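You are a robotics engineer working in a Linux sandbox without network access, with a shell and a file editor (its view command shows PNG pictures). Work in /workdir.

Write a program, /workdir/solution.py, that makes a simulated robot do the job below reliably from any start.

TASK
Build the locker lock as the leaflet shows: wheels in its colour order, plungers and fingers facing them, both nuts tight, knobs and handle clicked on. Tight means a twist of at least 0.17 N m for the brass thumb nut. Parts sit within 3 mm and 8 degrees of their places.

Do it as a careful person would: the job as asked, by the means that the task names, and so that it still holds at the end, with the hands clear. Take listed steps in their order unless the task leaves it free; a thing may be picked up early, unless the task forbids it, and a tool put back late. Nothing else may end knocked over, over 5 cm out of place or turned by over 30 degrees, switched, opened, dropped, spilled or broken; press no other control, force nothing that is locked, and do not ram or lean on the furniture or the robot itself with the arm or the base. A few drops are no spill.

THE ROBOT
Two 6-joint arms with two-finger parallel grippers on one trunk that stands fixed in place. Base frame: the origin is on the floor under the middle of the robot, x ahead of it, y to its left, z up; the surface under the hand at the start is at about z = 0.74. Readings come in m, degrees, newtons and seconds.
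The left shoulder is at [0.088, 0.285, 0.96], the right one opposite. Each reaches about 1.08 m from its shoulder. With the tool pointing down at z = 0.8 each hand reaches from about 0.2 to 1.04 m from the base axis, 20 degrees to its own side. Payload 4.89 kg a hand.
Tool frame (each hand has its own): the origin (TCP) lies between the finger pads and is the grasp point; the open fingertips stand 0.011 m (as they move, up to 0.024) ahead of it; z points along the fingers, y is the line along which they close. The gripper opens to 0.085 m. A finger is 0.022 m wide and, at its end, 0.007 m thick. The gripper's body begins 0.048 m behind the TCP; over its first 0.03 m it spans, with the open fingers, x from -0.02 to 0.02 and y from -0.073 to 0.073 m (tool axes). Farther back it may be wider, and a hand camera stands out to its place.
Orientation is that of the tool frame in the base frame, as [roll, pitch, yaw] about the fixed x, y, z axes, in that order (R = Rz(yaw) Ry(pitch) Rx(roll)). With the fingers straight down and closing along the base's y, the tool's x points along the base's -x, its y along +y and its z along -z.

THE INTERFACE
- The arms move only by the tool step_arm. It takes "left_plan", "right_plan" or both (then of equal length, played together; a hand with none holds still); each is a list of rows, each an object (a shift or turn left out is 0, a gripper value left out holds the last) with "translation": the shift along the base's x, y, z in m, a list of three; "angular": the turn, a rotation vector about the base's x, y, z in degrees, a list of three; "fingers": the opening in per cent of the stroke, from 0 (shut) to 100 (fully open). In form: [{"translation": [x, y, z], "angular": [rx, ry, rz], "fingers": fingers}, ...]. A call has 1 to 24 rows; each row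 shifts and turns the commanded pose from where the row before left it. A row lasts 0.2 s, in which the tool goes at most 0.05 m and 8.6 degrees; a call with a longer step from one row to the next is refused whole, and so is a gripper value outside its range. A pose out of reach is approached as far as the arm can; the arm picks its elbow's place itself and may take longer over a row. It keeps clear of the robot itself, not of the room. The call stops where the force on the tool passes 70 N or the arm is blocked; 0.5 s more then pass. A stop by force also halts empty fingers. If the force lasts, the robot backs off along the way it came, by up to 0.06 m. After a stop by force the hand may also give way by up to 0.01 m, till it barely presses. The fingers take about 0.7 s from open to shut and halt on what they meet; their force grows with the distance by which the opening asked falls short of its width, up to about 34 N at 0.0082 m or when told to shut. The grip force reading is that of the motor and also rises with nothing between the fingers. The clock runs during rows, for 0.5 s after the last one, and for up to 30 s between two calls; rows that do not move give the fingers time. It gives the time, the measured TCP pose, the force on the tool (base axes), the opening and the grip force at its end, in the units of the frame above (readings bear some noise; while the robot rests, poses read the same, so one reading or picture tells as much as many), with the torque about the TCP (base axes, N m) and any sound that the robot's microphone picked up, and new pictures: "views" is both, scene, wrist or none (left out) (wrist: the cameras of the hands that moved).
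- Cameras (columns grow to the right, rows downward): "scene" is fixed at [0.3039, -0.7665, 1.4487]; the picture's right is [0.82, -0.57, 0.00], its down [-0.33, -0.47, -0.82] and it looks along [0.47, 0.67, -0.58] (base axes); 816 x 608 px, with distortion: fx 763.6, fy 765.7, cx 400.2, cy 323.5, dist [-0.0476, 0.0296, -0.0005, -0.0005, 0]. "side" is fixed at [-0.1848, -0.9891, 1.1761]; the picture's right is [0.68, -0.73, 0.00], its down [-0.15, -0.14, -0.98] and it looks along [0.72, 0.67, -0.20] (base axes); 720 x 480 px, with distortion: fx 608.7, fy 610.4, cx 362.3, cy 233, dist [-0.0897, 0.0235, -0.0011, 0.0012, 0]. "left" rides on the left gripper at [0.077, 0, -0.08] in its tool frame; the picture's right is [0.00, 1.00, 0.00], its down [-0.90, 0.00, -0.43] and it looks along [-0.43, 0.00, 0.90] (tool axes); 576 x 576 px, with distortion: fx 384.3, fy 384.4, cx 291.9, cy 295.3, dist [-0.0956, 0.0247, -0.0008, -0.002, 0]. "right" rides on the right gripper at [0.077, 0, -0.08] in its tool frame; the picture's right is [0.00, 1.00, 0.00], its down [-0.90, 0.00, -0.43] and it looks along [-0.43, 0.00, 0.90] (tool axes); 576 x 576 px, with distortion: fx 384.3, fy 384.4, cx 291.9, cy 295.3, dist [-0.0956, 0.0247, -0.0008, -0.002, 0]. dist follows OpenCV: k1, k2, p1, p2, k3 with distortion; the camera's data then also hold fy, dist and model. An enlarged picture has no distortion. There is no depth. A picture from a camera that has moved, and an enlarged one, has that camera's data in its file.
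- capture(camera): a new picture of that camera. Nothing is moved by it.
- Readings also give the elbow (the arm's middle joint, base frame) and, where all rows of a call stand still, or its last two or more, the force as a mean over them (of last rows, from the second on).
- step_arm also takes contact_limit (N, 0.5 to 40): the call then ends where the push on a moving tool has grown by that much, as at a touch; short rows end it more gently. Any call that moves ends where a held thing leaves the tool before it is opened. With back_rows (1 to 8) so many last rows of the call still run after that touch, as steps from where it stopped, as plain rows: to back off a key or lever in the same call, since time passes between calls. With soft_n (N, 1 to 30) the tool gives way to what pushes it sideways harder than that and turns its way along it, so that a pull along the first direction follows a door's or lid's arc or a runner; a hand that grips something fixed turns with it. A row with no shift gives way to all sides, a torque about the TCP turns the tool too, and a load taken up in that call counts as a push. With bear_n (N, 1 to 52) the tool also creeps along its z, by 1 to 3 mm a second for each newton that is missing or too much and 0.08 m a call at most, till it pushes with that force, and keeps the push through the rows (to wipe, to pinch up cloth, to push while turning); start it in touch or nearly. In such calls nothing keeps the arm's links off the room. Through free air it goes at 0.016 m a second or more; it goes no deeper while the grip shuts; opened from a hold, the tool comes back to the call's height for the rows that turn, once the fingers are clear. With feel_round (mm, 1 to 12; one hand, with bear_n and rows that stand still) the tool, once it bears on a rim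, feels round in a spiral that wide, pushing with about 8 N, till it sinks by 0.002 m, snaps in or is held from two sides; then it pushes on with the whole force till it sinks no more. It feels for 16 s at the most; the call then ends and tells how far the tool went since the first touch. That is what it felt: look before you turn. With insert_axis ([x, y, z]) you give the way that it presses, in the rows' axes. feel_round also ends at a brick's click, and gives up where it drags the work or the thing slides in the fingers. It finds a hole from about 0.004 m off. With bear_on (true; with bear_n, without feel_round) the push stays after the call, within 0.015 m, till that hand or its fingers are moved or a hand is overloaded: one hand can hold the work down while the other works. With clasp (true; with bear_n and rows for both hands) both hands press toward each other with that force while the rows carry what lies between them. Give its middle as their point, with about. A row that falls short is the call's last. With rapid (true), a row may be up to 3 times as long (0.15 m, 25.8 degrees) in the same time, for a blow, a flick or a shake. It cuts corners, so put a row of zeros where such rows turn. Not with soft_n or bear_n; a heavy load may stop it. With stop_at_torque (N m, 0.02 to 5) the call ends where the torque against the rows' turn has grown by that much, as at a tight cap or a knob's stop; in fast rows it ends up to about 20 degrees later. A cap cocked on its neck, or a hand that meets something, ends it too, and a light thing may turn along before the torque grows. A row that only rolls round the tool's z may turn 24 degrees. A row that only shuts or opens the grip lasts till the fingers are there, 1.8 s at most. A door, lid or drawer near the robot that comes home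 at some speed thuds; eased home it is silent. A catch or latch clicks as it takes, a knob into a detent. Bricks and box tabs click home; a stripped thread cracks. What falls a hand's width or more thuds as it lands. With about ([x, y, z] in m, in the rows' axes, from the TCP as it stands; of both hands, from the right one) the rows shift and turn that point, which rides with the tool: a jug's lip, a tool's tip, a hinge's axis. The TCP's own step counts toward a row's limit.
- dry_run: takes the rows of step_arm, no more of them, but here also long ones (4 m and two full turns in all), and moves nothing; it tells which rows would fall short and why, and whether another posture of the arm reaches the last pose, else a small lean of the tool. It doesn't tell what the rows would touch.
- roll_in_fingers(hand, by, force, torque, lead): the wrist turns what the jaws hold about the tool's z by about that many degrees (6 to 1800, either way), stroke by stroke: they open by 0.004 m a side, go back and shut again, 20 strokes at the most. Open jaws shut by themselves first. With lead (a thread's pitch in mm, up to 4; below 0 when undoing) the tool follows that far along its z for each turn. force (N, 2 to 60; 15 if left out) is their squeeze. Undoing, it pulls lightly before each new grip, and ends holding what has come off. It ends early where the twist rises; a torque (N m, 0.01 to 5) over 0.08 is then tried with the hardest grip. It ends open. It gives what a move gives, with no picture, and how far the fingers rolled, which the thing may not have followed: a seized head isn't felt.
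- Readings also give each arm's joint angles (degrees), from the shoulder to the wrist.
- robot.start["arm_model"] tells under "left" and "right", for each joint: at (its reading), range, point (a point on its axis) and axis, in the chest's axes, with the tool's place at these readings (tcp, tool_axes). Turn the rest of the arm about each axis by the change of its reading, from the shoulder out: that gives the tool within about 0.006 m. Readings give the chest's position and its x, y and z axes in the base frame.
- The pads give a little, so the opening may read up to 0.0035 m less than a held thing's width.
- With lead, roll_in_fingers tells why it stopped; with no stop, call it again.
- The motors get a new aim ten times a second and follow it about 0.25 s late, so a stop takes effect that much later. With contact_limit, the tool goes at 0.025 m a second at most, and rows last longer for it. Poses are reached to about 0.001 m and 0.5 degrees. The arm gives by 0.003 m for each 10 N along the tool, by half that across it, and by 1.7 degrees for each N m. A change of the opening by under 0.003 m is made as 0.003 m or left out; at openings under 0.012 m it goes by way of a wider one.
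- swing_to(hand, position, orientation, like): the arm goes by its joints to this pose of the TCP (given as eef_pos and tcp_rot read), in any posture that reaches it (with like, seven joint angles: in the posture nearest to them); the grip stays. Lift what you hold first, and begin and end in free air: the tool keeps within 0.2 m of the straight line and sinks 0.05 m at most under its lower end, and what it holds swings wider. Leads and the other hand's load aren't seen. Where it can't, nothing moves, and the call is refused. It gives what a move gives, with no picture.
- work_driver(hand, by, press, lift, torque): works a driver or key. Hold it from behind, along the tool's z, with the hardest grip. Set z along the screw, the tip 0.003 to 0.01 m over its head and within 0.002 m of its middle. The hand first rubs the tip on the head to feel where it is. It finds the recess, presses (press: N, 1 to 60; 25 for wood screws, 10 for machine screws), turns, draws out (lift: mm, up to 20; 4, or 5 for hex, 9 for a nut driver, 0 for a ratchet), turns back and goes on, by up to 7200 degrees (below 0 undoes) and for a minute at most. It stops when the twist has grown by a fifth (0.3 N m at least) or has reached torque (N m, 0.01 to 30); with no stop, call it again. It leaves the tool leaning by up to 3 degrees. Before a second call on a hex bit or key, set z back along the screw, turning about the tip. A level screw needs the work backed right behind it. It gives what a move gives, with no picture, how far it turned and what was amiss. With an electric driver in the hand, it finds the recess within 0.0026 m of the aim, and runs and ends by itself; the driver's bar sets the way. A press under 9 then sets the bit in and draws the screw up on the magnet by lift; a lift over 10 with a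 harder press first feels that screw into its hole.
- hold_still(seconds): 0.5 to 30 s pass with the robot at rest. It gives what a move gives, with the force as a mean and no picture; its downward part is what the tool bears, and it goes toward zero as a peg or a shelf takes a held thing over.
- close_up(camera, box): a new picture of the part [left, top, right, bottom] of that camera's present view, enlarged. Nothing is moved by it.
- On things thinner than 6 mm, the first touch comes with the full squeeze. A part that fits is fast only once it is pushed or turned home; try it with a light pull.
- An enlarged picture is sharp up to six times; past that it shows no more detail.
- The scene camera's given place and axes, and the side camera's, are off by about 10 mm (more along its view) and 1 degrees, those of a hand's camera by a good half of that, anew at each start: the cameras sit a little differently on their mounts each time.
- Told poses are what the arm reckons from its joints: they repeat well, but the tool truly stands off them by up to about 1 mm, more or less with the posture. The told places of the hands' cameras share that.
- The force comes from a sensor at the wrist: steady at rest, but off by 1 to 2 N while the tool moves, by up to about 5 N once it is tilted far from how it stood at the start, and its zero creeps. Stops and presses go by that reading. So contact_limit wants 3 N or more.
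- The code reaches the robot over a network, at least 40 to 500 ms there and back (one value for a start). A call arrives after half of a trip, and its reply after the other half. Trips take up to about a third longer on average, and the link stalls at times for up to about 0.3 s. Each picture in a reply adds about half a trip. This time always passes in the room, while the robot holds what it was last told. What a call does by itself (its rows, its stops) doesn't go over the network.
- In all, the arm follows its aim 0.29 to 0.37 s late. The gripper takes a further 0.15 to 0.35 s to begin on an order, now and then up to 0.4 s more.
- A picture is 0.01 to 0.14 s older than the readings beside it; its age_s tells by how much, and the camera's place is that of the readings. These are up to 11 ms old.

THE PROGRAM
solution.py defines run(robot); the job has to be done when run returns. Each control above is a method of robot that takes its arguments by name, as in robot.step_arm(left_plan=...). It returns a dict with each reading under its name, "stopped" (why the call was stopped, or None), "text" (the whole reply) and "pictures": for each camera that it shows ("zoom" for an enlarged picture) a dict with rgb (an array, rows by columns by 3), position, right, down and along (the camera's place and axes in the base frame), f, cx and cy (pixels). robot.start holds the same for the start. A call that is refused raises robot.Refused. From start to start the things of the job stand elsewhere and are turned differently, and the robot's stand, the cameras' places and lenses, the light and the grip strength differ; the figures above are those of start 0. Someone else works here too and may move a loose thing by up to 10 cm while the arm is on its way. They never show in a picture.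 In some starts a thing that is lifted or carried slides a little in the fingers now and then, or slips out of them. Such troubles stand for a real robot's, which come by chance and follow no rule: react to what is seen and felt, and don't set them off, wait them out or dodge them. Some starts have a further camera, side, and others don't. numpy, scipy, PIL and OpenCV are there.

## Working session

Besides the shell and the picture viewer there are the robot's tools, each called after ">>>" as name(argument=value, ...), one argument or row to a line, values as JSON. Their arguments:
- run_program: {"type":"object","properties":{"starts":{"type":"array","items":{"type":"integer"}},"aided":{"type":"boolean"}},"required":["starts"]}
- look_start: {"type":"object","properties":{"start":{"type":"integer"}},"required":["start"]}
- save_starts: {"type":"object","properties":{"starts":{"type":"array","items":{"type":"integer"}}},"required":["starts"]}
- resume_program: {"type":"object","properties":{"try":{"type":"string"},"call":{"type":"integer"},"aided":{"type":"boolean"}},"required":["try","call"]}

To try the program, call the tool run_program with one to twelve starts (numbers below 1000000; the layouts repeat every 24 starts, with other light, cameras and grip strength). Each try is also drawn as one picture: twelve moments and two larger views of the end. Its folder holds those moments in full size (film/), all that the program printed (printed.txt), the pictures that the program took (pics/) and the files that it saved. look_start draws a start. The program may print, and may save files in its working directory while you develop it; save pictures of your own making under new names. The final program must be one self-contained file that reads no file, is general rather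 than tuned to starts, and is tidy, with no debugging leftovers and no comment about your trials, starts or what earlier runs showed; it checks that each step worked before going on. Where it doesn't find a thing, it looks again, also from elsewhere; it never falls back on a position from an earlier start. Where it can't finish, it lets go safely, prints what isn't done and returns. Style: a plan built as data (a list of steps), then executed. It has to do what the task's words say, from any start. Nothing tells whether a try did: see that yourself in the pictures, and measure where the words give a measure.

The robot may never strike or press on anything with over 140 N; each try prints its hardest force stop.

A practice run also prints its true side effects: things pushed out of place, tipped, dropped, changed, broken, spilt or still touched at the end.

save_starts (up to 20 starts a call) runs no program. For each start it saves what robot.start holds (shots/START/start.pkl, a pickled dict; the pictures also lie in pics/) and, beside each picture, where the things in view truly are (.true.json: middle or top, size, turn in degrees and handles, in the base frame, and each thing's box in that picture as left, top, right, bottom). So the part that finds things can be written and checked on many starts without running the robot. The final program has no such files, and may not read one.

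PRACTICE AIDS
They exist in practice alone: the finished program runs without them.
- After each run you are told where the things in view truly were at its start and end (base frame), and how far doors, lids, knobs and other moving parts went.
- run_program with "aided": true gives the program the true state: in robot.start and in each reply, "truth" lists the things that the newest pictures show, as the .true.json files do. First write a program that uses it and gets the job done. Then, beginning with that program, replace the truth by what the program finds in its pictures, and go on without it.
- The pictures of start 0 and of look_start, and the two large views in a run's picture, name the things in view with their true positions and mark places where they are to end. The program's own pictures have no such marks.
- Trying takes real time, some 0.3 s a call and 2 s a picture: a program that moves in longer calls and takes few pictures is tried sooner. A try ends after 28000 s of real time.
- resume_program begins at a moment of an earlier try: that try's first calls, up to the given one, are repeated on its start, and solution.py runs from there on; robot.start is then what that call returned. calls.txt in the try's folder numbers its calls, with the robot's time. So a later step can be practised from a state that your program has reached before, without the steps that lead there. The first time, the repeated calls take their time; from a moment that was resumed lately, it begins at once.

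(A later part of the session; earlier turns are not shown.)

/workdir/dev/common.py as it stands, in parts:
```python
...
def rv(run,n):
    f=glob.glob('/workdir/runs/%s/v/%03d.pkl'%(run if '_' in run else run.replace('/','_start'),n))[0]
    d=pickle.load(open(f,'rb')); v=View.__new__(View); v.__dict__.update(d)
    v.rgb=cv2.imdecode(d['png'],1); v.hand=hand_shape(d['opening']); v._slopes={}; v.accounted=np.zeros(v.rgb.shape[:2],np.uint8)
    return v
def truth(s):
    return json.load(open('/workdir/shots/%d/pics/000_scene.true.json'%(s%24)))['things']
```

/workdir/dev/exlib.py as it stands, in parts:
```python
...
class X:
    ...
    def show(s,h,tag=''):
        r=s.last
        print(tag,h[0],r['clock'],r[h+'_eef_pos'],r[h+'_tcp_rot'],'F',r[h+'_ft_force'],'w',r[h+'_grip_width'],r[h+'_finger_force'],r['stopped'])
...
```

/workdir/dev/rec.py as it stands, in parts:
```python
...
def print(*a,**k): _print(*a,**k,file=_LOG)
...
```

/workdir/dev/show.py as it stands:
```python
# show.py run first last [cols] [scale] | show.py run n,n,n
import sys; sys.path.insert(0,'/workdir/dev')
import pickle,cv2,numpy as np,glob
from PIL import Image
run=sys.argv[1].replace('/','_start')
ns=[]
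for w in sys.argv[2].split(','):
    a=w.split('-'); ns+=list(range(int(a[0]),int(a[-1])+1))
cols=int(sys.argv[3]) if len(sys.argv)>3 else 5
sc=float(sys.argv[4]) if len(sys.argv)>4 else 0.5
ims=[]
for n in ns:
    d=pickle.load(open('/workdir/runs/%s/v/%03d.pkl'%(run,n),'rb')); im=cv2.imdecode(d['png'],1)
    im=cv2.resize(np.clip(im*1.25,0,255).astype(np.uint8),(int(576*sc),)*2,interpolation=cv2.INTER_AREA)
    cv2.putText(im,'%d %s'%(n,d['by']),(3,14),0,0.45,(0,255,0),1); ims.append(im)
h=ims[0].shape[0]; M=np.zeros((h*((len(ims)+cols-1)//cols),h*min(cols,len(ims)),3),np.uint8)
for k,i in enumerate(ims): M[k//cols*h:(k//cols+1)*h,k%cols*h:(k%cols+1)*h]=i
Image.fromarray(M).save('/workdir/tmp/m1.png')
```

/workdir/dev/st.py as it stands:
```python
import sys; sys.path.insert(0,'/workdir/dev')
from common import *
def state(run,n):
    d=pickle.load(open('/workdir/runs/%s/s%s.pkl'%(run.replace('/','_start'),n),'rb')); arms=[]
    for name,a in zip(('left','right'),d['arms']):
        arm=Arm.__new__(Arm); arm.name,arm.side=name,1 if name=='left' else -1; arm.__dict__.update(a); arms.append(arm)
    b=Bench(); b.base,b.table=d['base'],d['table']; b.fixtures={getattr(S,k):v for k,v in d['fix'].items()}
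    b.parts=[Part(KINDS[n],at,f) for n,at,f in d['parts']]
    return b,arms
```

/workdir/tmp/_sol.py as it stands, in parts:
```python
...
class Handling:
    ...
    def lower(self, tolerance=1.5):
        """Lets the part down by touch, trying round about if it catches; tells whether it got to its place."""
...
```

View /workdir/tmp/m2.png

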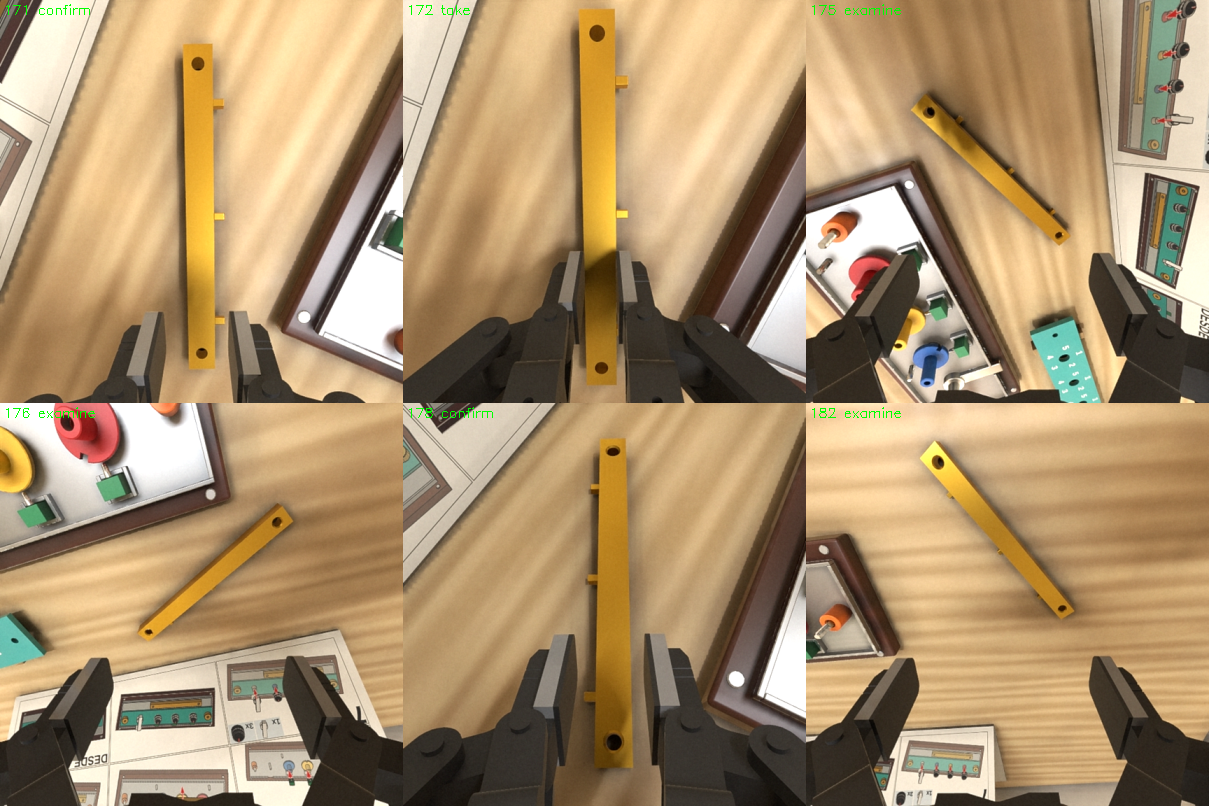

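View /workdir/tmp/m1.png

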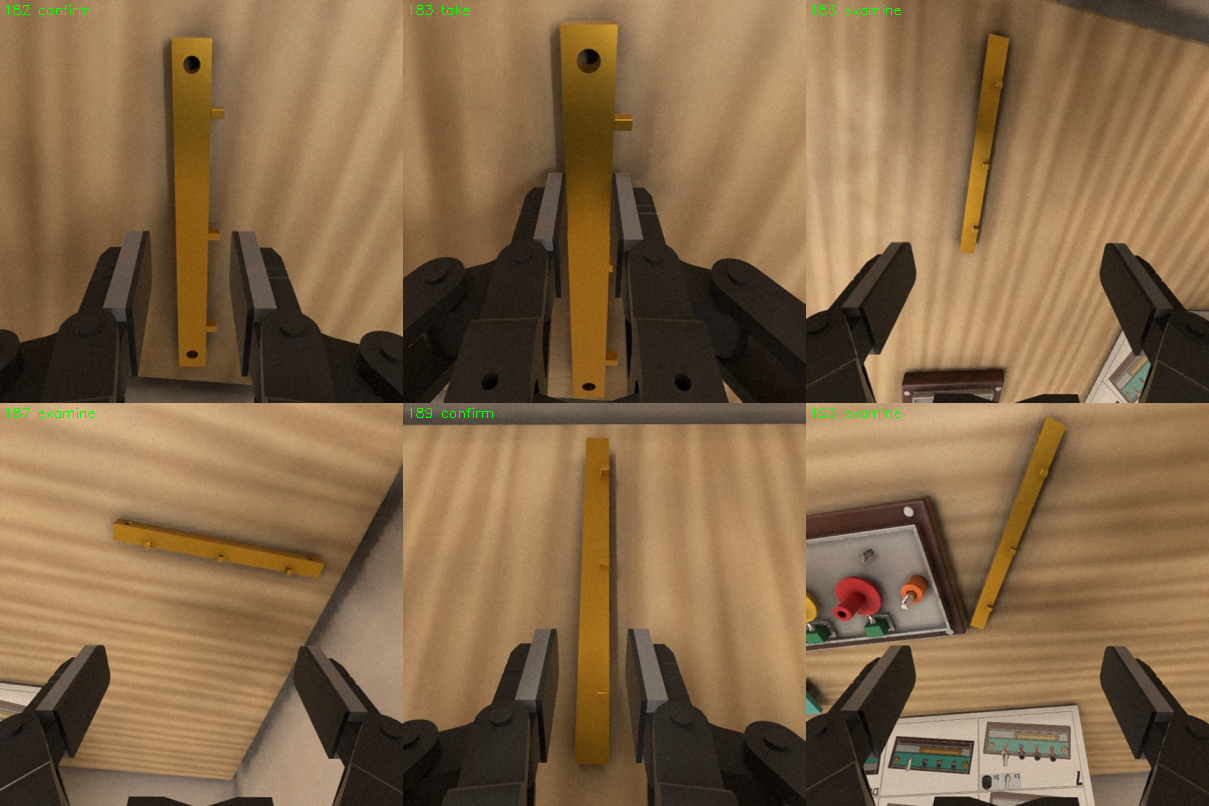

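```bash
cd /workdir; export OMP_NUM_THREADS=1; cat src/a_geom.py; cat dev/state.py dev/rec.py; cat tmp/t1.py
```

```text
"""Builds the locker lock from its loose parts, with the two hand cameras and the wrist force sensors.

Lengths are in millimetres and angles in degrees; metres appear only where the robot is spoken to.
"""
import functools
import itertools
from dataclasses import dataclass, replace

import cv2
import numpy as np
from scipy import ndimage
from scipy.spatial.transform import Rotation

TABLE_Z = 740.0
UP = np.array([0.0, 0.0, 1.0])


# ---------------------------------------------------------------- poses

def turn(rotvec):
    return cv2.Rodrigues(np.radians(np.asarray(rotvec, float)))[0]


def turn_of(rotation):
    return Rotation.from_matrix(rotation[:3, :3]).as_rotvec(degrees=True)


def pose(position=(0, 0, 0), rotation=None):
    out = np.eye(4)
    out[:3, 3] = position
    if rotation is not None:
        out[:3, :3] = rotation
    return out


def flat(x, y, z, yaw=0.0):
    return pose((x, y, z), turn((0, 0, yaw)))


def inverse(t):
    return pose(-t[:3, :3].T @ t[:3, 3], t[:3, :3].T)


def apply(t, points):
    return np.asarray(points, float) @ t[:3, :3].T + t[:3, 3]


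def shifted(t, by):
    return pose(by) @ t


def raised(t, by):
    return shifted(t, by * UP)


def nudged(t, x):
    """The pose t, shifted by x[:3] and turned about its own origin by x[3:], both in the outer axes."""
    return pose(t[:3, 3] + x[:3], turn(x[3:6]) @ t[:3, :3])


def difference(a, b):
    """The nudge that takes the pose b to the pose a."""
    return np.r_[(a - b)[:3, 3], turn_of(a[:3, :3] @ b[:3, :3].T)]


def yaw_of(t):
    return np.degrees(np.arctan2(t[1, 0] - t[0, 1], t[0, 0] + t[1, 1]))


def lean_of(t):
    return np.degrees(np.arccos(np.clip(t[..., 2, 2], -1, 1)))


def wrap(angle):
    return (angle + 180.0) % 360.0 - 180.0


def heading(angle):
    angle = np.radians(angle)
    return np.stack([np.cos(angle), np.sin(angle), np.zeros_like(angle)], -1)


def bearing(v):
    return np.degrees(np.arctan2(v[..., 1], v[..., 0]))


def apart(a, b):
    """Level distance between two poses."""
    return np.linalg.norm(a[:2, 3] - b[:2, 3])


# ---------------------------------------------------------------- shapes

def corners(low, high):
    return np.array(list(itertools.product(*zip(low, high))))


def circle(x, y, z, r, step):
    a = np.linspace(0, 2 * np.pi, max(12, int(2 * np.pi * r / step)), endpoint=False)
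    c, s = np.cos(a), np.sin(a)
    return np.column_stack([x + r * c, y + r * s, z + 0 * a, -s, c, 0 * a])


def segment(a, b, step):
    a, b = np.asarray(a, float), np.asarray(b, float)
    length = np.linalg.norm(b - a)
    n = max(1, int(min(length, 8 * np.sqrt(length)) / step))
    t = (np.arange(n)[:, None] + 0.5) / n
    return np.hstack([a + t * (b - a), np.tile((b - a) / length, (n, 1))])


def around(shape, at, margin):
    return apply(at, corners(shape.low - margin, shape.high + margin))


class Lathe:
    """A round solid about an upright axis; its profile lists (radius, height) from the foot up."""

    def __init__(self, profile, x=0.0, y=0.0):
        self.r, self.z = np.array(profile, float).T
        self.x, self.y = x, y
        self.low = np.array([x - self.r.max(), y - self.r.max(), self.z[0]])
        self.high = np.array([x + self.r.max(), y + self.r.max(), self.z[-1]])

    def distance(self, p):
        out = np.hypot(p[..., 0] - self.x, p[..., 1] - self.y) - np.interp(p[..., 2], self.z, self.r)
        return np.maximum(out, np.maximum(self.z[0] - p[..., 2], p[..., 2] - self.z[-1]))

    def hull(self, margin=0.0):
        rings = zip(self.r + margin, self.z + np.linspace(-margin, margin, len(self.z)))
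        return np.vstack([circle(self.x, self.y, z, r, r / 4)[:, :3] for r, z in rings])

    def edges(self, eye, step):
        out = [circle(self.x, self.y, z, r, step) for r, z in zip(self.r, self.z)]
        away, towards = np.hypot(eye[0] - self.x, eye[1] - self.y), bearing(eye[:2] - (self.x, self.y))
        for r0, r1, z0, z1 in zip(self.r, self.r[1:], self.z, self.z[1:]):
            cos = (r0 + (r1 - r0) * (eye[2] - z0) / (z1 - z0)) / max(away, 1e-6)
            if abs(cos) < 1 and z1 - z0 > 1.5:
                for side in (-1, 1):
                    d = heading(towards + side * np.degrees(np.arccos(cos)))
                    out.append(segment(r0 * d + (self.x, self.y, z0), r1 * d + (self.x, self.y, z1), step))
        return out


class Rod:
    """A round solid that points along -y at the height z; its profile lists (radius, -y)."""

    def __init__(self, profile, z):
        self.lathe, self.at = Lathe(profile), pose((0, 0, z), turn((90, 0, 0)))
        self.low, self.high = np.sort(apply(self.at, [self.lathe.low, self.lathe.high]), axis=0)

    def distance(self, p):
        return self.lathe.distance(apply(inverse(self.at), p))

    def hull(self, margin=0.0):
        return apply(self.at, self.lathe.hull(margin))

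    def edges(self, eye, step):
        flanks = self.lathe.edges(apply(inverse(self.at), eye), step / 2)[len(self.lathe.r):]
        return [np.hstack([apply(self.at, e[:, :3]), e[:, 3:] @ self.at[:3, :3].T]) for e in flanks]


class Block:
    """A box along the axes, given by its three spans."""

    def __init__(self, xs, ys, zs):
        self.low, self.high = np.sort(np.array([xs, ys, zs], float), axis=1).T

    def distance(self, p):
        return np.maximum(self.low - p, p - self.high).max(-1)

    def hull(self, margin=0.0):
        return corners(self.low - margin, self.high + margin)

    def edges(self, eye, step):
        ends = self.hull()
        return [segment(ends[i], ends[i | bit], step) for i in range(8) for bit in (1, 2, 4) if not i & bit]


class Shape:
    """Solids, with the round holes (x, y, z, radius) and straight lines that show on them."""

    def __init__(self, solids, holes=(), lines=()):
        self.solids, self.holes, self.lines = solids, holes, lines
        ends = np.vstack([(s.low, s.high) for s in solids] + list(lines))
        self.low, self.high = ends.min(0), ends.max(0)
        self.middle = (self.low + self.high) / 2
        self.radius = np.linalg.norm(self.high - self.low) / 2

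    def distance(self, p):
        return np.min([s.distance(p) for s in self.solids], axis=0)

    def hull(self, margin=0.0):
        return np.vstack([s.hull(margin) for s in self.solids])

    def edges(self, eye, step):
        """Rows of (point, direction) along every edge, hidden or not."""
        out = [e for s in self.solids for e in s.edges(eye, step)]
        return np.vstack(out + [circle(*h, step) for h in self.holes] + [segment(a, b, step) for a, b in self.lines])

    @functools.lru_cache
    def skin(self, step):
        """Points on the surface, about a step apart."""
        out = [self.hull()]
        for s in self.solids:
            ticks = [np.linspace(a, b, int((b - a) / step) + 2) for a, b in zip(s.low, s.high)]
            points = np.stack(np.meshgrid(*ticks), -1).reshape(-1, 3)
            out.append(points[np.abs(s.distance(points) + 0.25 * step) < 0.26 * step])
        return np.vstack(out)

    def hides(self, points, eye, margin=-0.05):
        """Which of the points lie behind this shape, as seen from the eye."""
        rays = eye - points
        rays /= np.linalg.norm(rays, axis=1, keepdims=True)
        slope = 1 / np.where(np.abs(rays) < 1e-9, 1e-9, rays)
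        hidden = np.zeros(len(points), bool)
        for s in self.solids:
            a, b = (s.low - margin - points) * slope, (s.high + margin - points) * slope
            near, far = np.maximum(np.minimum(a, b).max(1), 0), np.maximum(a, b).min(1)
            hit = np.flatnonzero((near < far) & ~hidden)
            if len(hit) and not isinstance(s, Block):
                along = np.linspace(near[hit], far[hit], 16).T[..., None]
                hit = hit[s.distance(points[hit, None] + along * rays[hit, None]).min(1) < margin]
            hidden[hit] = True
        return hidden

def save_state(name,look):
    names={id(v):k for k,v in globals().items() if isinstance(v,Shape)}
    b=look.bench
    _pk.dump(dict(call=look.arms[0].robot.n,base=b.base,table=b.table,fix={names[id(k)]:v for k,v in b.fixtures.items()},parts=[(p.kind.name,p.at,p.fitted) for p in b.parts],
       arms=[{k:getattr(a,k) for k in('offset','mount','told_mount','doubt','wall','shoulder','lens','lag')} for a in look.arms],colours=look.colours),open(name+'.pkl','wb'))

def load_state(robot,path):
    d=_pk.load(open(path,'rb'))
    arms=[]
    for name,a in zip(('left','right'),d['arms']):
        arm=Arm.__new__(Arm); arm.robot,arm.name,arm.side,arm.reply=robot,name,1 if name=='left' else -1,None
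        arm.lag=np.zeros(6); arm.__dict__.update(a); arm.rest=pose((370, 310 * arm.side, 1000), DOWN); arms.append(arm)
    r=robot.hold_still(seconds=0.5)
    for a in arms: a.reply=r
    robot.n=d['call']+1
    b=Bench(); b.base,b.table=d['base'],d['table']; b.fixtures={globals()[k]:v for k,v in d['fix'].items()}
    b.parts=[Part(KINDS[n],at,f) for n,at,f in d['parts']]
    look=Lookout(b,arms); look.colours=d['colours']
    return look

# ---- dev recorder
import pickle as _pk, time as _tm, os as _os, sys as _sys
_N=[0]
_look=Arm.look
def _rec_look(self,points=None):
    v=_look(self,points)
    _os.makedirs('v',exist_ok=True); _N[0]+=1; v.number=_N[0]
    d={k:x for k,x in v.__dict__.items() if k not in('hand','rgb','accounted')}
    d['png']=cv2.imencode('.png',v.rgb,[cv2.IMWRITE_PNG_COMPRESSION,1])[1]; d['call']=self.robot.n; d['truth']=self.robot.truth; d['opening']=self.opening; d['arm']=self.name; d['by']=_sys._getframe(1).f_code.co_name
    _pk.dump(d,open('v/%03d.pkl'%_N[0],'wb'))
    _LOG.write('   view %d by %s\n'%(_N[0],d['by']))
    return v
Arm.look=_rec_look
_LOG=open('log.txt','w',buffering=1)
class _Rec:
    def __init__(s,r): s._r=r; s.start=r.start; s.Refused=r.Refused; s.n=0; s.truth=None; s.t0=_tm.time()
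    def __getattr__(s,name):
        f=getattr(s._r,name)
        def g(**kw):
            t=_tm.time(); r=f(**kw); s.n+=1; s.truth=r.get('truth') or s.truth
            hs=[h for h in('left','right') if h+'_plan' in kw or kw.get('hand')==h]
            o={k:(len(v) if 'plan' in k else v) for k,v in kw.items()}
            _LOG.write('#%d %.0f+%.1f %s %s t=%s'%(s.n,t-s.t0,_tm.time()-t,name,o,r.get('clock')))
            for h in hs: _LOG.write(' %s %s F%s M%s w%.1f/%s'%([round(x*1000,1) for x in r[h+'_eef_pos']],r[h+'_tcp_rot'],r[h+'_ft_force'],r[h+'_moment'],1000*r[h+'_grip_width'],r[h+'_finger_force']))
            extra=[l for l in r['text'].split('\n') if not l.startswith(('left_','right_','clock','chest','left joints','right joints')) and 'times; it has' not in l]
            _LOG.write(' %s\n'%(' | '.join(extra)))
            return r
        return g
_print=print
def print(*a,**k): _print(*a,**k,file=_LOG)
np.set_printoptions(precision=2,suppress=True,linewidth=200)
_run=run
def run(robot): _run(_Rec(robot))
import sys,time; sys.path.insert(0,'dev')
from st import *
for run,ns,spot in (('015/5',(106,107,108),(850.4,-89.6,775)),('015/0',(113,114,115),(876,-120,775))):
    b,arms=state(run,11); b.parts=[p for p in b.parts if p.kind.name!='cam']
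    t=time.time(); V=[rv(run,n) for n in ns]
    at=locate(V,KINDS['cam'],np.array(spot),80,b.things()); print(time.time()-t, None if at is None else apply(at,CAM.middle))
```

```bash
cd /workdir; grep  "examine \|   view\|MOVE \|SETBACK\|DROP\|confirm " runs/017_start16/log.txt | awk '/MOVE nut/{f=1} f' | cut -c1-130 | grep -v "by examine" | head -50; echo; grep  "examine \|   view\|MOVE \|SETBACK\|DROP\|confirm " runs/017_start12/log.txt | awk '/DROP knob/{f=1} f' | cut -c1-130 | grep -v "by seek" | head -24
```

```text
MOVE nut left 4.388844596534883e-06 screw 0.0 33.8 
   view 278 by confirm
  confirm nut 0.9447152807768519 [ 0.13 -0.66  0.    0.    0.    0.  ] False
   view 279 by take
   view 280 by has_slid
   view 281 by true_arm
   view 282 by screw
   view 283 by screw
   view 284 by screw
   view 285 by inspect
MOVE nut right 4.616502688854114 None 6.0 33.8 
   view 286 by confirm
  confirm nut 0.9512263702732435 [-2.27 -1.23  0.    0.    0.    0.  ] False
   view 287 by take
   view 288 by has_slid
   view 289 by confirm
  confirm nut 0.9224188353095167 [ 0.45 -0.27  0.   -0.   -0.    0.  ] False
MOVE nut right 5.525739913853801e-07 screw 0.0 33.8 
   view 290 by confirm
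  confirm nut 0.9030942666308763 [-0.13 -0.06  0.    0.    0.    0.  ] False
   view 291 by take
DROP nut 20 24
SETBACK the nut slipped out of the fingers
   view 292 by seek
   view 293 by seek
  examine nut [ 846.69 -181.25  750.  ] 28 0.7060252468936036 [ 842.53 -183.63  745.8 ] 0.0 150.3926368543018
MOVE knob right 2.9016186390150813 None 32.0 34 rough
   view 297 by confirm
  confirm knob 0.08641387847155571 [8.52 6.2  0.   0.   0.   0.  ] False
SETBACK the knob is not as it was last seen
MOVE nut right 0.312328819529255 screw 0.0 33.8 
   view 298 by confirm
  confirm nut 0.9282413864047137 [ 0.28 -0.25  0.    0.    0.    0.  ] False
   view 299 by take
   view 300 by has_slid
   view 301 by true_arm
   view 302 by screw
   view 303 by screw
   view 304 by screw
   view 305 by inspect
MOVE handle right 0.021561714491998726 click 0.0 22.0 
   view 306 by confirm
  confirm handle 0.8320792190783394 [-1.4   0.17  0.    0.    0.   -2.16] False
   view 307 by take
SETBACK the right arm was stopped on its way: stopped in row 11 (right hand): the held thing left the tool; the commanded pose is 
   view 308 by seek
   view 309 by seek
  examine handle [737.23 -92.7  750.  ] 40 0.806061672856031 [735.59 -99.98 754.  ] 0.0 86.49923358824584
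MOVE handle right 0.00026622787743468964 click 0.0 22.0 
   view 313 by confirm

DROP knob 23 29
SETBACK the knob slipped out of the fingers
   view 222 by examine
   view 223 by examine
   view 224 by examine
  examine knob [715.29 217.3  750.  ] 31 0.6295383514419236 [710.17 217.46 753.87] 131.83153954319747 138.90062887701663
MOVE knob right 4.021069675739935 None 0.0 35.0 
   view 225 by confirm
  confirm knob 0.8331187915046687 [-0.81 -1.26  0.    0.    0.    0.  ] True
   view 226 by take
   view 227 by has_slid
   view 228 by confirm
  confirm knob 0.7817822206089938 [ 1.09 -1.    0.    0.    0.   -3.  ] True
MOVE knob left 0.0006652651595998892 click 8.537736562175269e-07 35.0 
   view 229 by confirm
  confirm knob 0.8353468749495699 [ 0.59 -0.85  0.    0.    0.    0.  ] True
   view 230 by take
   view 231 by has_slid
   view 232 by true_arm
   view 233 by inspect
MOVE knob right 2.1206749135989718 click 11.999999999999972 35.0 
   view 234 by confirm
  confirm knob 0.7679948195562042 [-0.21  0.34  0.    0.    0.    0.  ] True
   view 235 by take
```

```bash
cd /workdir; export OMP_NUM_THREADS=1; grep  "examine \|   view\|MOVE \|SETBACK\|DROP\|confirm \|patch" runs/017_start16/log.txt | awk '/view 313/{f=1} f' | cut -c1-130 | head -70; python3 dev/show.py 017/12 222-224 3 0.6; cp tmp/m1.png tmp/m2.png
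```

```text
   view 313 by confirm
  confirm handle 0.8252441056756162 [ 0.17  0.13  0.    0.    0.   -0.89] False
   view 314 by take
   view 315 by has_slid
   view 316 by true_arm
   view 317 by inspect
   view 318 by seek
   view 319 by seek
   view 320 by examine
   view 321 by examine
   view 322 by examine
  examine knob [ 798.61 -207.43  750.  ] 31 0.9106601931970216 [ 798.1  -208.16  750.  ] 0.0 86.33246872728628
MOVE knob left 0.09095397858780052 click 0.0 35.0 
   view 323 by confirm
  confirm knob 0.8060623491796061 [-1.11 -0.39  0.    0.    0.   -1.  ] True
   view 324 by take
DROP knob 26 30
SETBACK the knob slipped out of the fingers
   view 325 by seek
   view 326 by seek
   view 327 by examine
   view 328 by examine
   view 329 by examine
  examine knob [876.84 239.37 750.  ] 31 0.0 [876.84 239.37 760.  ] 0.0 0.0
   view 330 by examine
   view 331 by examine
   view 332 by examine
  examine knob [898.71 253.43 750.  ] 31 0.0 [898.71 253.43 760.  ] 0.0 0.0
   view 333 by examine
   view 334 by examine
   view 335 by examine
  examine knob [850.9  128.49 776.  ] 58 0.5242979515772218 [833.21 135.84 798.73] 169.0687392487027 -9.42297998713149
   view 336 by examine
   view 337 by examine
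   view 338 by examine
  examine knob [833.21 135.84 798.73] 18 0.4977815376107402 [831.87 135.66 797.59] 166.70254721127745 -47.73711143816068
   view 339 by examine
   view 340 by examine
   view 341 by examine
  examine knob [850.94  38.49 776.  ] 58 0.26836394199096564 [852.33  74.87 780.6 ] 158.4651460307179 -142.26444509684197
   view 342 by examine
   view 343 by examine
   view 344 by examine
  examine knob [850.86 218.49 776.  ] 58 0.3853900287783247 [852.4  179.35 789.88] 167.98156910369147 -10.169698420680042
   view 345 by examine
   view 346 by examine
   view 347 by examine
  examine knob [850.98 -51.51 776.  ] 58 0.30112795083645005 [856.49  -0.05 775.04] 48.926407755898104 179.59389333429723
   view 348 by scan
   view 349 by scan
  patch [775.48 -75.75] 362 None
   view 350 by scan
   view 351 by scan
  patch [ 755.53 -118.34] 95 None
   view 352 by scan
   view 353 by scan
   view 354 by scan
   view 355 by scan
  patch [776.2  142.27] 279 None
   view 356 by scan
   view 357 by scan
   view 358 by scan
  patch [672.62 599.4 ] 268 None
   view 359 by scan
  patch [652.85 606.6 ] 79 None
   view 360 by scan
   view 361 by scan
  patch [897.88 598.05] 146 None
   view 362 by scan
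   view 363 by scan
```

View /workdir/tmp/m2.png

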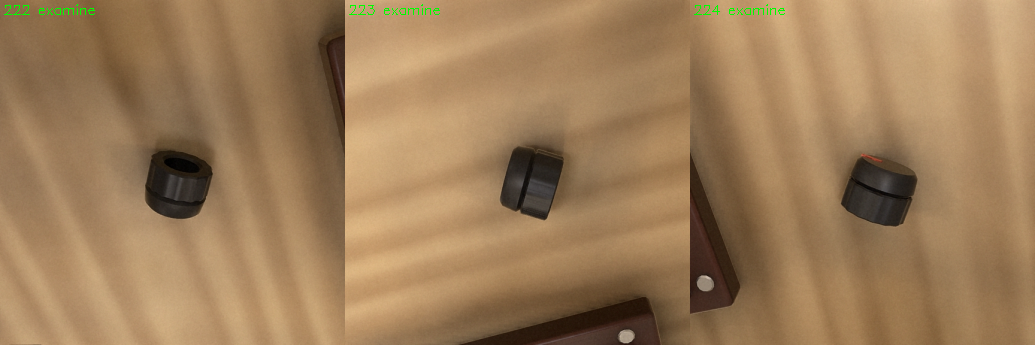

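```bash
cd /workdir; export OMP_NUM_THREADS=1; for s in 18 20 15 17 13; do echo == $s; grep  "examine \|   view\|DROP" runs/017_start$s/log.txt | tac | awk '{print} /^DROP/{exit}' | tac | cut -c1-110 | head -12; done; python3 - <<'E'
import subprocess
from PIL import Image
rows=[]
for r,n in (('017/16','336-338'),):
    subprocess.run(['python3','dev/show.py',r,n,'3','0.7'])
E
```

```text
== 18
DROP collar 24 28
   view 67 by seek
   view 68 by seek
   view 69 by examine
   view 70 by examine
   view 71 by examine
  examine collar [849.62   4.4  776.  ] 58 0.48168245507907154 [882.41   5.02 771.36] 34.15950076844385 72.218
   view 72 by examine
   view 73 by examine
   view 74 by examine
  examine collar [882.41   5.02 771.36] 18 0.4700358214738471 [882.62   5.13 771.84] 34.11921436053232 70.5127
   view 75 by examine
== 20
DROP fence 4 9
   view 228 by seek
   view 229 by seek
   view 230 by examine
   view 231 by examine
   view 232 by examine
  examine fence [849.47  66.3  776.  ] 58 0.618474907858448 [790.02  66.52 765.73] 0.0 -90.47518093624909
   view 233 by examine
   view 234 by examine
   view 235 by examine
  examine fence [790.02  66.52 765.73] 18 0.277641253497858 [770.42  81.45 755.93] 168.69406549195102 105.6058
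   view 236 by examine
== 15
DROP cover 7 13
   view 257 by seek
   view 258 by seek
   view 259 by examine
   view 260 by examine
   view 261 by examine
  examine cover [948.28 -12.66 750.  ] 175 0.7596649068642675 [946.68 -19.18 749.19] 2.423608477544229 -90.337
   view 262 by seek
   view 263 by seek
   view 264 by examine
   view 265 by examine
   view 266 by examine
== 17
DROP cover 11 15
   view 232 by seek
   view 233 by seek
   view 234 by examine
   view 235 by examine
   view 236 by examine
  examine cover [949.52  69.32 750.  ] 175 0.8214515170905635 [945.88  71.71 751.12] 18.45908715003266 -89.998
   view 237 by seek
   view 238 by seek
   view 239 by examine
   view 240 by examine
   view 241 by examine
== 13
DROP fence 16 22
   view 192 by seek
   view 193 by seek
   view 194 by examine
   view 195 by examine
   view 196 by examine
  examine fence [768.04 -12.95 750.  ] 103 0.8819990608367038 [770.07 -13.99 747.  ] 0.0 -90.16553891152844
   view 197 by seek
   view 198 by seek
   view 199 by examine
   view 200 by examine
   view 201 by examine
```

View /workdir/tmp/m1.png

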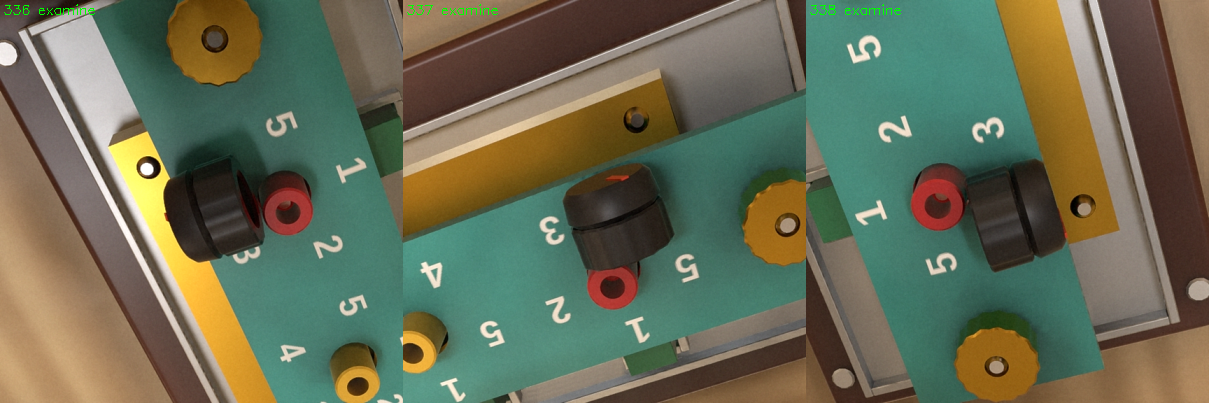

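```bash
cd /workdir; export OMP_NUM_THREADS=1; cat > dev/cases.py <<'E'
# collects all examine cases of the given runs into tmp/cases.pkl
import sys,re; sys.path.insert(0,'/workdir/dev')
from st import *
cases=[]
for d in sorted(sum((glob.glob('/workdir/runs/%s_start*'%r) for r in sys.argv[1:]),[])):
    run=os.path.basename(d); sts=sorted((pickle.load(open(f,'rb'))['call'],os.path.basename(f)[1:-4]) for f in glob.glob(d+'/s*.pkl'))
    vs=[];call=0
    for l in open(d+'/log.txt'):
        if l.startswith('#'): call=int(l[1:].split()[0])
        m=re.match(r'   view (\d+) by examine',l)
        if m: vs.append(int(m.group(1)))
        m=re.match(r'  examine ([a-z ]+) \[(.*?)\] (\d+) (\S+) \[(.*?)\] (\S+)',l)
        if m:
            st=[n for c,n in sts if c<=call][-1]
            v=rv(run,vs[-2]); spot=np.array(m.group(2).split(),float)
            key=m.group(1).split()[-1]
            tr=[t for t in (v.truth or []) if key in t['name'].lower() and (key!='wheel' or m.group(1).split()[0] in t['name'])]
            cases.append(dict(run=run,views=vs[-3:],kind=m.group(1),spot=spot,span=int(m.group(3)),ev=float(m.group(4)),mid=np.array(m.group(5).split(),float),lean=float(m.group(6)),state=st,truth=tr))
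pickle.dump(cases,open('/workdir/tmp/cases.pkl','wb')); print(len(cases)); print(cases[0]['truth'], cases[30]['truth'])
E
timeout 500 python3 dev/cases.py 016 017
```

```text
410
[{'name': 'green click spring', 'centre': [0.993, 0.401, 0.749], 'size': [0.016, 0.021, 0.018], 'yaw': 112.0, 'tilt': 0, 'foot_top_z': [0.74, 0.758]}, {'name': 'green click spring', 'centre': [0.881, 0.178, 0.771], 'size': [0.016, 0.021, 0.018], 'yaw': -90.0, 'tilt': 0, 'foot_top_z': [0.762, 0.78]}, {'name': 'green click spring', 'centre': [0.881, 0.115, 0.771], 'size': [0.016, 0.021, 0.018], 'yaw': -90.0, 'tilt': 0, 'foot_top_z': [0.762, 0.78]}] []
```

```bash
cd /workdir; export OMP_NUM_THREADS=1; cat > tmp/t3.py <<'E'
import sys; sys.path.insert(0,'dev')
from st import *
print([t['name'] for t in truth(0)])
cs=pickle.load(open('tmp/cases.pkl','rb'))
for i,c in enumerate(cs):
    ts=[(np.abs(1000*np.array(t['centre'])-c['spot'])[:2].max(),t) for t in c['truth'] if 'centre' in t]
    ts=[t for d,t in sorted(ts,key=lambda x:x[0]) if d<c['span']+5]
    if ts:
        t=min(ts,key=lambda t:np.linalg.norm(1000*np.array(t['centre'])-c['mid']))
        e=np.linalg.norm(1000*np.array(t['centre'])-c['mid'])
        if c['ev']>0.42: print(i,c['run'],c['kind'],c['views'][0],c['span'],round(c['ev'],2),'err %.1f'%e,'lean',round(c['lean']),t['tilt'], '' if e<3 and abs(c['lean']-t['tilt'])<8 else '<<<')
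E
python3 tmp/t3.py | awk '/<<</ || NR==1 || $0 !~ /lean 0 0/' | cut -c1-700
```

```text
['white collar', 'red code wheel', 'green click spring', 'white collar', 'yellow code wheel', 'green click spring', 'white collar', 'blue code wheel', 'green click spring', 'brass fence bar', 'steel latch cam', 'orange spacer', 'orange spacer', 'teal lock cover', 'black number knob', 'black number knob']
1 016_start12 cover 149 175 0.83 err 0.6 lean 0 3 
2 016_start12 cover 152 18 0.85 err 0.4 lean 2 3 
3 016_start13 fence 129 103 0.9 err 1.3 lean 6 6 
18 016_start9 spacer 49 26 0.87 err 0.9 lean 88 90 
24 017_start12 click spring 106 26 0.83 err 1.1 lean 90 90 
32 017_start12 knob 222 31 0.63 err 1.8 lean 132 95 <<<
33 017_start12 knob 242 31 0.64 err 2.0 lean 132 95 <<<
34 017_start12 knob 248 31 0.62 err 1.9 lean 132 95 <<<
35 017_start12 knob 254 31 0.64 err 1.9 lean 131 95 <<<
36 017_start12 knob 260 31 0.64 err 1.8 lean 138 95 <<<
37 017_start12 knob 266 31 0.67 err 3.1 lean 164 90 <<<
41 017_start13 collar 87 23 0.83 err 1.7 lean 90 90 
49 017_start13 cam 169 54 0.75 err 2.3 lean 100 101 
50 017_start13 cam 172 18 0.79 err 1.9 lean 102 101 
57 017_start14 red wheel 85 41 0.88 err 1.7 lean 115 115 
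59 017_start14 yellow wheel 104 41 0.72 err 1.5 lean 130 130 
61 017_start14 click spring 127 58 0.74 err 1.4 lean 90 90 
62 017_start14 click spring 130 18 0.78 err 1.5 lean 91 90 
63 017_start14 click spring 136 26 0.83 err 2.0 lean 90 90 
64 017_start14 click spring 147 26 0.82 err 2.7 lean 89 90 
68 017_start14 cam 180 58 0.73 err 2.3 lean 3 3 
69 017_start14 cam 183 18 0.82 err 2.8 lean 0 3 
97 017_start15 click spring 189 58 0.43 err 3.4 lean 88 0 <<<
104 017_start15 cover 259 175 0.76 err 1.6 lean 2 2 
105 017_start15 cover 264 175 0.76 err 1.6 lean 2 2 
106 017_start15 cover 269 175 0.76 err 1.8 lean 2 2 
110 017_start16 collar 90 58 0.94 err 1.7 lean 0 180 <<<
111 017_start16 collar 93 18 0.96 err 1.2 lean 0 180 <<<
112 017_start16 yellow wheel 110 58 0.88 err 0.9 lean 114 115 
113 017_start16 yellow wheel 113 18 0.88 err 1.1 lean 114 115 
115 017_start16 click spring 136 26 0.91 err 1.4 lean 179 180 
116 017_start16 click spring 152 26 0.89 err 1.0 lean 180 180 
117 017_start16 click spring 158 26 0.83 err 1.0 lean 91 90 
122 017_start16 click spring 230 26 0.93 err 3.5 lean 0 0 <<<
221 017_start17 click spring 154 26 0.89 err 2.2 lean 45 46 
223 017_start17 fence 186 103 0.82 err 4.2 lean 180 90 <<<
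224 017_start17 fence 192 103 0.82 err 4.1 lean 171 90 <<<
225 017_start17 fence 198 103 0.8 err 3.8 lean 173 90 <<<
227 017_start17 cover 234 175 0.82 err 1.4 lean 18 19 
228 017_start17 cover 239 175 0.82 err 1.2 lean 19 19 
229 017_start17 cover 244 175 0.82 err 1.2 lean 19 19 
230 017_start18 collar 69 58 0.48 err 1.8 lean 34 146 <<<
231 017_start18 collar 72 18 0.47 err 2.2 lean 34 146 <<<
235 017_start18 collar 95 58 0.48 err 2.0 lean 34 146 <<<
236 017_start18 collar 98 18 0.47 err 2.5 lean 34 146 <<<
242 017_start18 collar 118 18 0.46 err 1.8 lean 34 146 <<<
246 017_start18 collar 132 58 0.48 err 135.8 lean 90 146 <<<
251 017_start18 collar 159 58 0.45 err 1.7 lean 33 146 <<<
252 017_start18 collar 162 18 0.46 err 1.9 lean 34 146 <<<
258 017_start18 collar 182 58 0.47 err 1.4 lean 32 146 <<<
259 017_start18 collar 185 18 0.47 err 2.2 lean 34 146 <<<
264 017_start18 collar 211 58 0.46 err 1.4 lean 33 146 <<<
265 017_start18 collar 214 18 0.48 err 1.9 lean 34 146 <<<
266 017_start18 collar 217 58 0.45 err 2.3 lean 34 146 <<<
267 017_start18 collar 220 18 0.46 err 21.3 lean 87 146 <<<
274 017_start18 collar 243 58 0.45 err 1.7 lean 33 146 <<<
275 017_start18 collar 246 18 0.47 err 1.9 lean 34 146 <<<
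278 017_start18 collar 255 58 0.43 err 83.3 lean 85 0 <<<
281 017_start18 collar 273 58 0.43 err 1.4 lean 33 146 <<<
282 017_start18 collar 276 18 0.48 err 2.0 lean 34 146 <<<
285 017_start18 collar 285 58 0.44 err 82.2 lean 86 0 <<<
287 017_start19 spacer 53 26 0.89 err 1.9 lean 90 90 
294 017_start19 click spring 151 26 0.8 err 1.7 lean 88 90 
296 017_start19 click spring 160 58 0.75 err 1.5 lean 89 180 <<<
297 017_start19 click spring 163 18 0.82 err 1.0 lean 180 180 
298 017_start19 click spring 169 26 0.84 err 0.7 lean 180 90 <<<
299 017_start19 click spring 175 26 0.88 err 2.0 lean 92 90 
300 017_start19 click spring 181 26 0.9 err 2.6 lean 94 90 
320 017_start20 cam 209 58 0.43 err 40.2 lean 166 22 <<<
321 017_start20 cam 212 18 0.79 err 2.2 lean 22 22 
322 017_start20 fence 230 58 0.62 err 1.1 lean 0 4 
329 017_start20 fence 262 58 0.58 err 4.6 lean 102 4 <<<
336 017_start20 fence 285 58 0.63 err 0.9 lean 179 4 <<<
337 017_start20 fence 288 18 0.44 err 14.0 lean 15 4 <<<
343 017_start20 fence 315 58 0.66 err 4.2 lean 81 4 <<<
344 017_start20 fence 318 18 0.44 err 45.7 lean 176 4 <<<
351 017_start20 fence 341 58 0.59 err 6.5 lean 179 4 <<<
360 017_start20 fence 377 58 0.58 err 0.8 lean 0 4 
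369 017_start21 red wheel 86 41 0.72 err 2.6 lean 116 116 
372 017_start21 click spring 131 26 0.92 err 2.1 lean 46 46 
378 017_start21 click spring 180 26 0.81 err 2.1 lean 92 90 
379 017_start21 click spring 186 26 0.87 err 2.9 lean 92 90 
382 017_start22 spacer 47 26 0.91 err 2.4 lean 89 90 
383 017_start22 spacer 58 26 1.0 err 1.5 lean 0 180 <<<
392 017_start23 spacer 61 26 0.89 err 0.5 lean 89 90 
394 017_start23 collar 79 23 0.96 err 1.0 lean 0 180 <<<
404 017_start23 fence 175 103 0.91 err 1.2 lean 180 180 
405 017_start23 fence 181 103 0.89 err 1.4 lean 179 180 
406 017_start23 fence 187 103 0.9 err 0.9 lean 180 180 
407 017_start23 fence 193 103 0.9 err 1.2 lean 180 180 
408 017_start23 fence 199 103 0.88 err 1.5 lean 180 180 
409 017_start23 fence 205 103 0.88 err 0.9 lean 180 180 
```

```bash
cd /workdir; export OMP_NUM_THREADS=1; grep "by confirm\|by take\|MOVE\|DROP\|by inspect" runs/017_start22/log.txt | head -24 | cut -c1-60 | tr '\n' ';'; echo; grep "by confirm\|by take\|MOVE\|DROP\|by inspect" runs/017_start23/log.txt | head -44 | cut -c1-30 | tr '\n' ';'
```

```text
MOVE spacer left 5.404138005845238e-07 seat 0.0 28.0 ;   view 43 by confirm;   view 44 by take;DROP spacer 31 35;MOVE spacer right 1.9358992110342887 seat 18.0 28.0 ;   view 50 by confirm;   view 51 by take;   view 54 by inspect;MOVE spacer left 6.483365504814683 None 70.99823344433896 26;   view 55 by confirm;MOVE spacer right 1.5693735156942543 seat 11.999999999999972;   view 61 by confirm;   view 62 by take;   view 65 by inspect;MOVE collar left 1.206483196296419e-06 seat 0.0 28.0 ;   view 66 by confirm;   view 67 by take;   view 70 by inspect;MOVE collar left 4.854270274543854e-07 seat 0.0 28.0 ;   view 71 by confirm;   view 72 by take;DROP collar 18 25;MOVE collar left 7.613089324696757e-07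 seat 0.0 28.0 ;   view 78 by confirm;
MOVE spacer left 4.79799141964;   view 52 by confirm;   view 53 by take;   view 56 by inspect;MOVE spacer right 2.0839866599;   view 57 by confirm;   view 58 by take;DROP spacer 18 23;MOVE spacer right 6.4390773131;   view 64 by confirm;MOVE spacer right 1.1080598839;   view 70 by confirm;   view 71 by take;   view 74 by inspect;MOVE collar left 1.65802467164;   view 75 by confirm;   view 76 by take;DROP collar 4 10;MOVE collar left 1.74819271205;   view 82 by confirm;   view 83 by take;   view 86 by inspect;MOVE collar left 2.57563674600;   view 87 by confirm;   view 88 by take;   view 91 by inspect;MOVE collar left 8.72038629018;   view 92 by confirm;   view 93 by take;   view 96 by inspect;MOVE red wheel left 3.76044295;   view 97 by confirm;   view 98 by take;   view 101 by inspect;MOVE yellow wheel left 1.50317;   view 102 by confirm;   view 103 by take;   view 106 by inspect;MOVE blue wheel left 1.5280395;   view 107 by confirm;   view 108 by take;   view 111 by inspect;MOVE click spring left 0.00322;   view 112 by confirm;
```

```bash
cd /workdir; export OMP_NUM_THREADS=1; cat > dev/mshow.py <<'E'
# mshow.py cols scale run:n,n run:n-n ...
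import sys,pickle,cv2,numpy as np
from PIL import Image
cols=int(sys.argv[1]); sc=float(sys.argv[2]); ims=[]
for a in sys.argv[3:]:
    run,ws=a.split(':')
    for w in ws.split(','):
        r=w.split('-')
        for n in range(int(r[0]),int(r[-1])+1):
            d=pickle.load(open('/workdir/runs/%s/v/%03d.pkl'%(run.replace('/','_start'),n),'rb')); im=cv2.imdecode(d['png'],1)
            im=cv2.resize(np.clip(im*1.25,0,255).astype(np.uint8),(int(576*sc),)*2,interpolation=cv2.INTER_AREA)
            cv2.putText(im,'%s %d %s'%(run,n,d['by']),(3,14),0,0.45,(0,255,0),1); ims.append(im)
h=ims[0].shape[0]; M=np.zeros((h*((len(ims)+cols-1)//cols),h*min(cols,len(ims)),3),np.uint8)
for k,i in enumerate(ims): M[k//cols*h:(k//cols+1)*h,k%cols*h:(k%cols+1)*h]=i
Image.fromarray(M).save('/workdir/tmp/m1.png')
E
python3 dev/mshow.py 4 0.6 017/22:44,62 017/23:76,83 017/18:72-74 017/20:230,233 017/15:259 017/17:234 017/13:194
```

```text
(no output)
```

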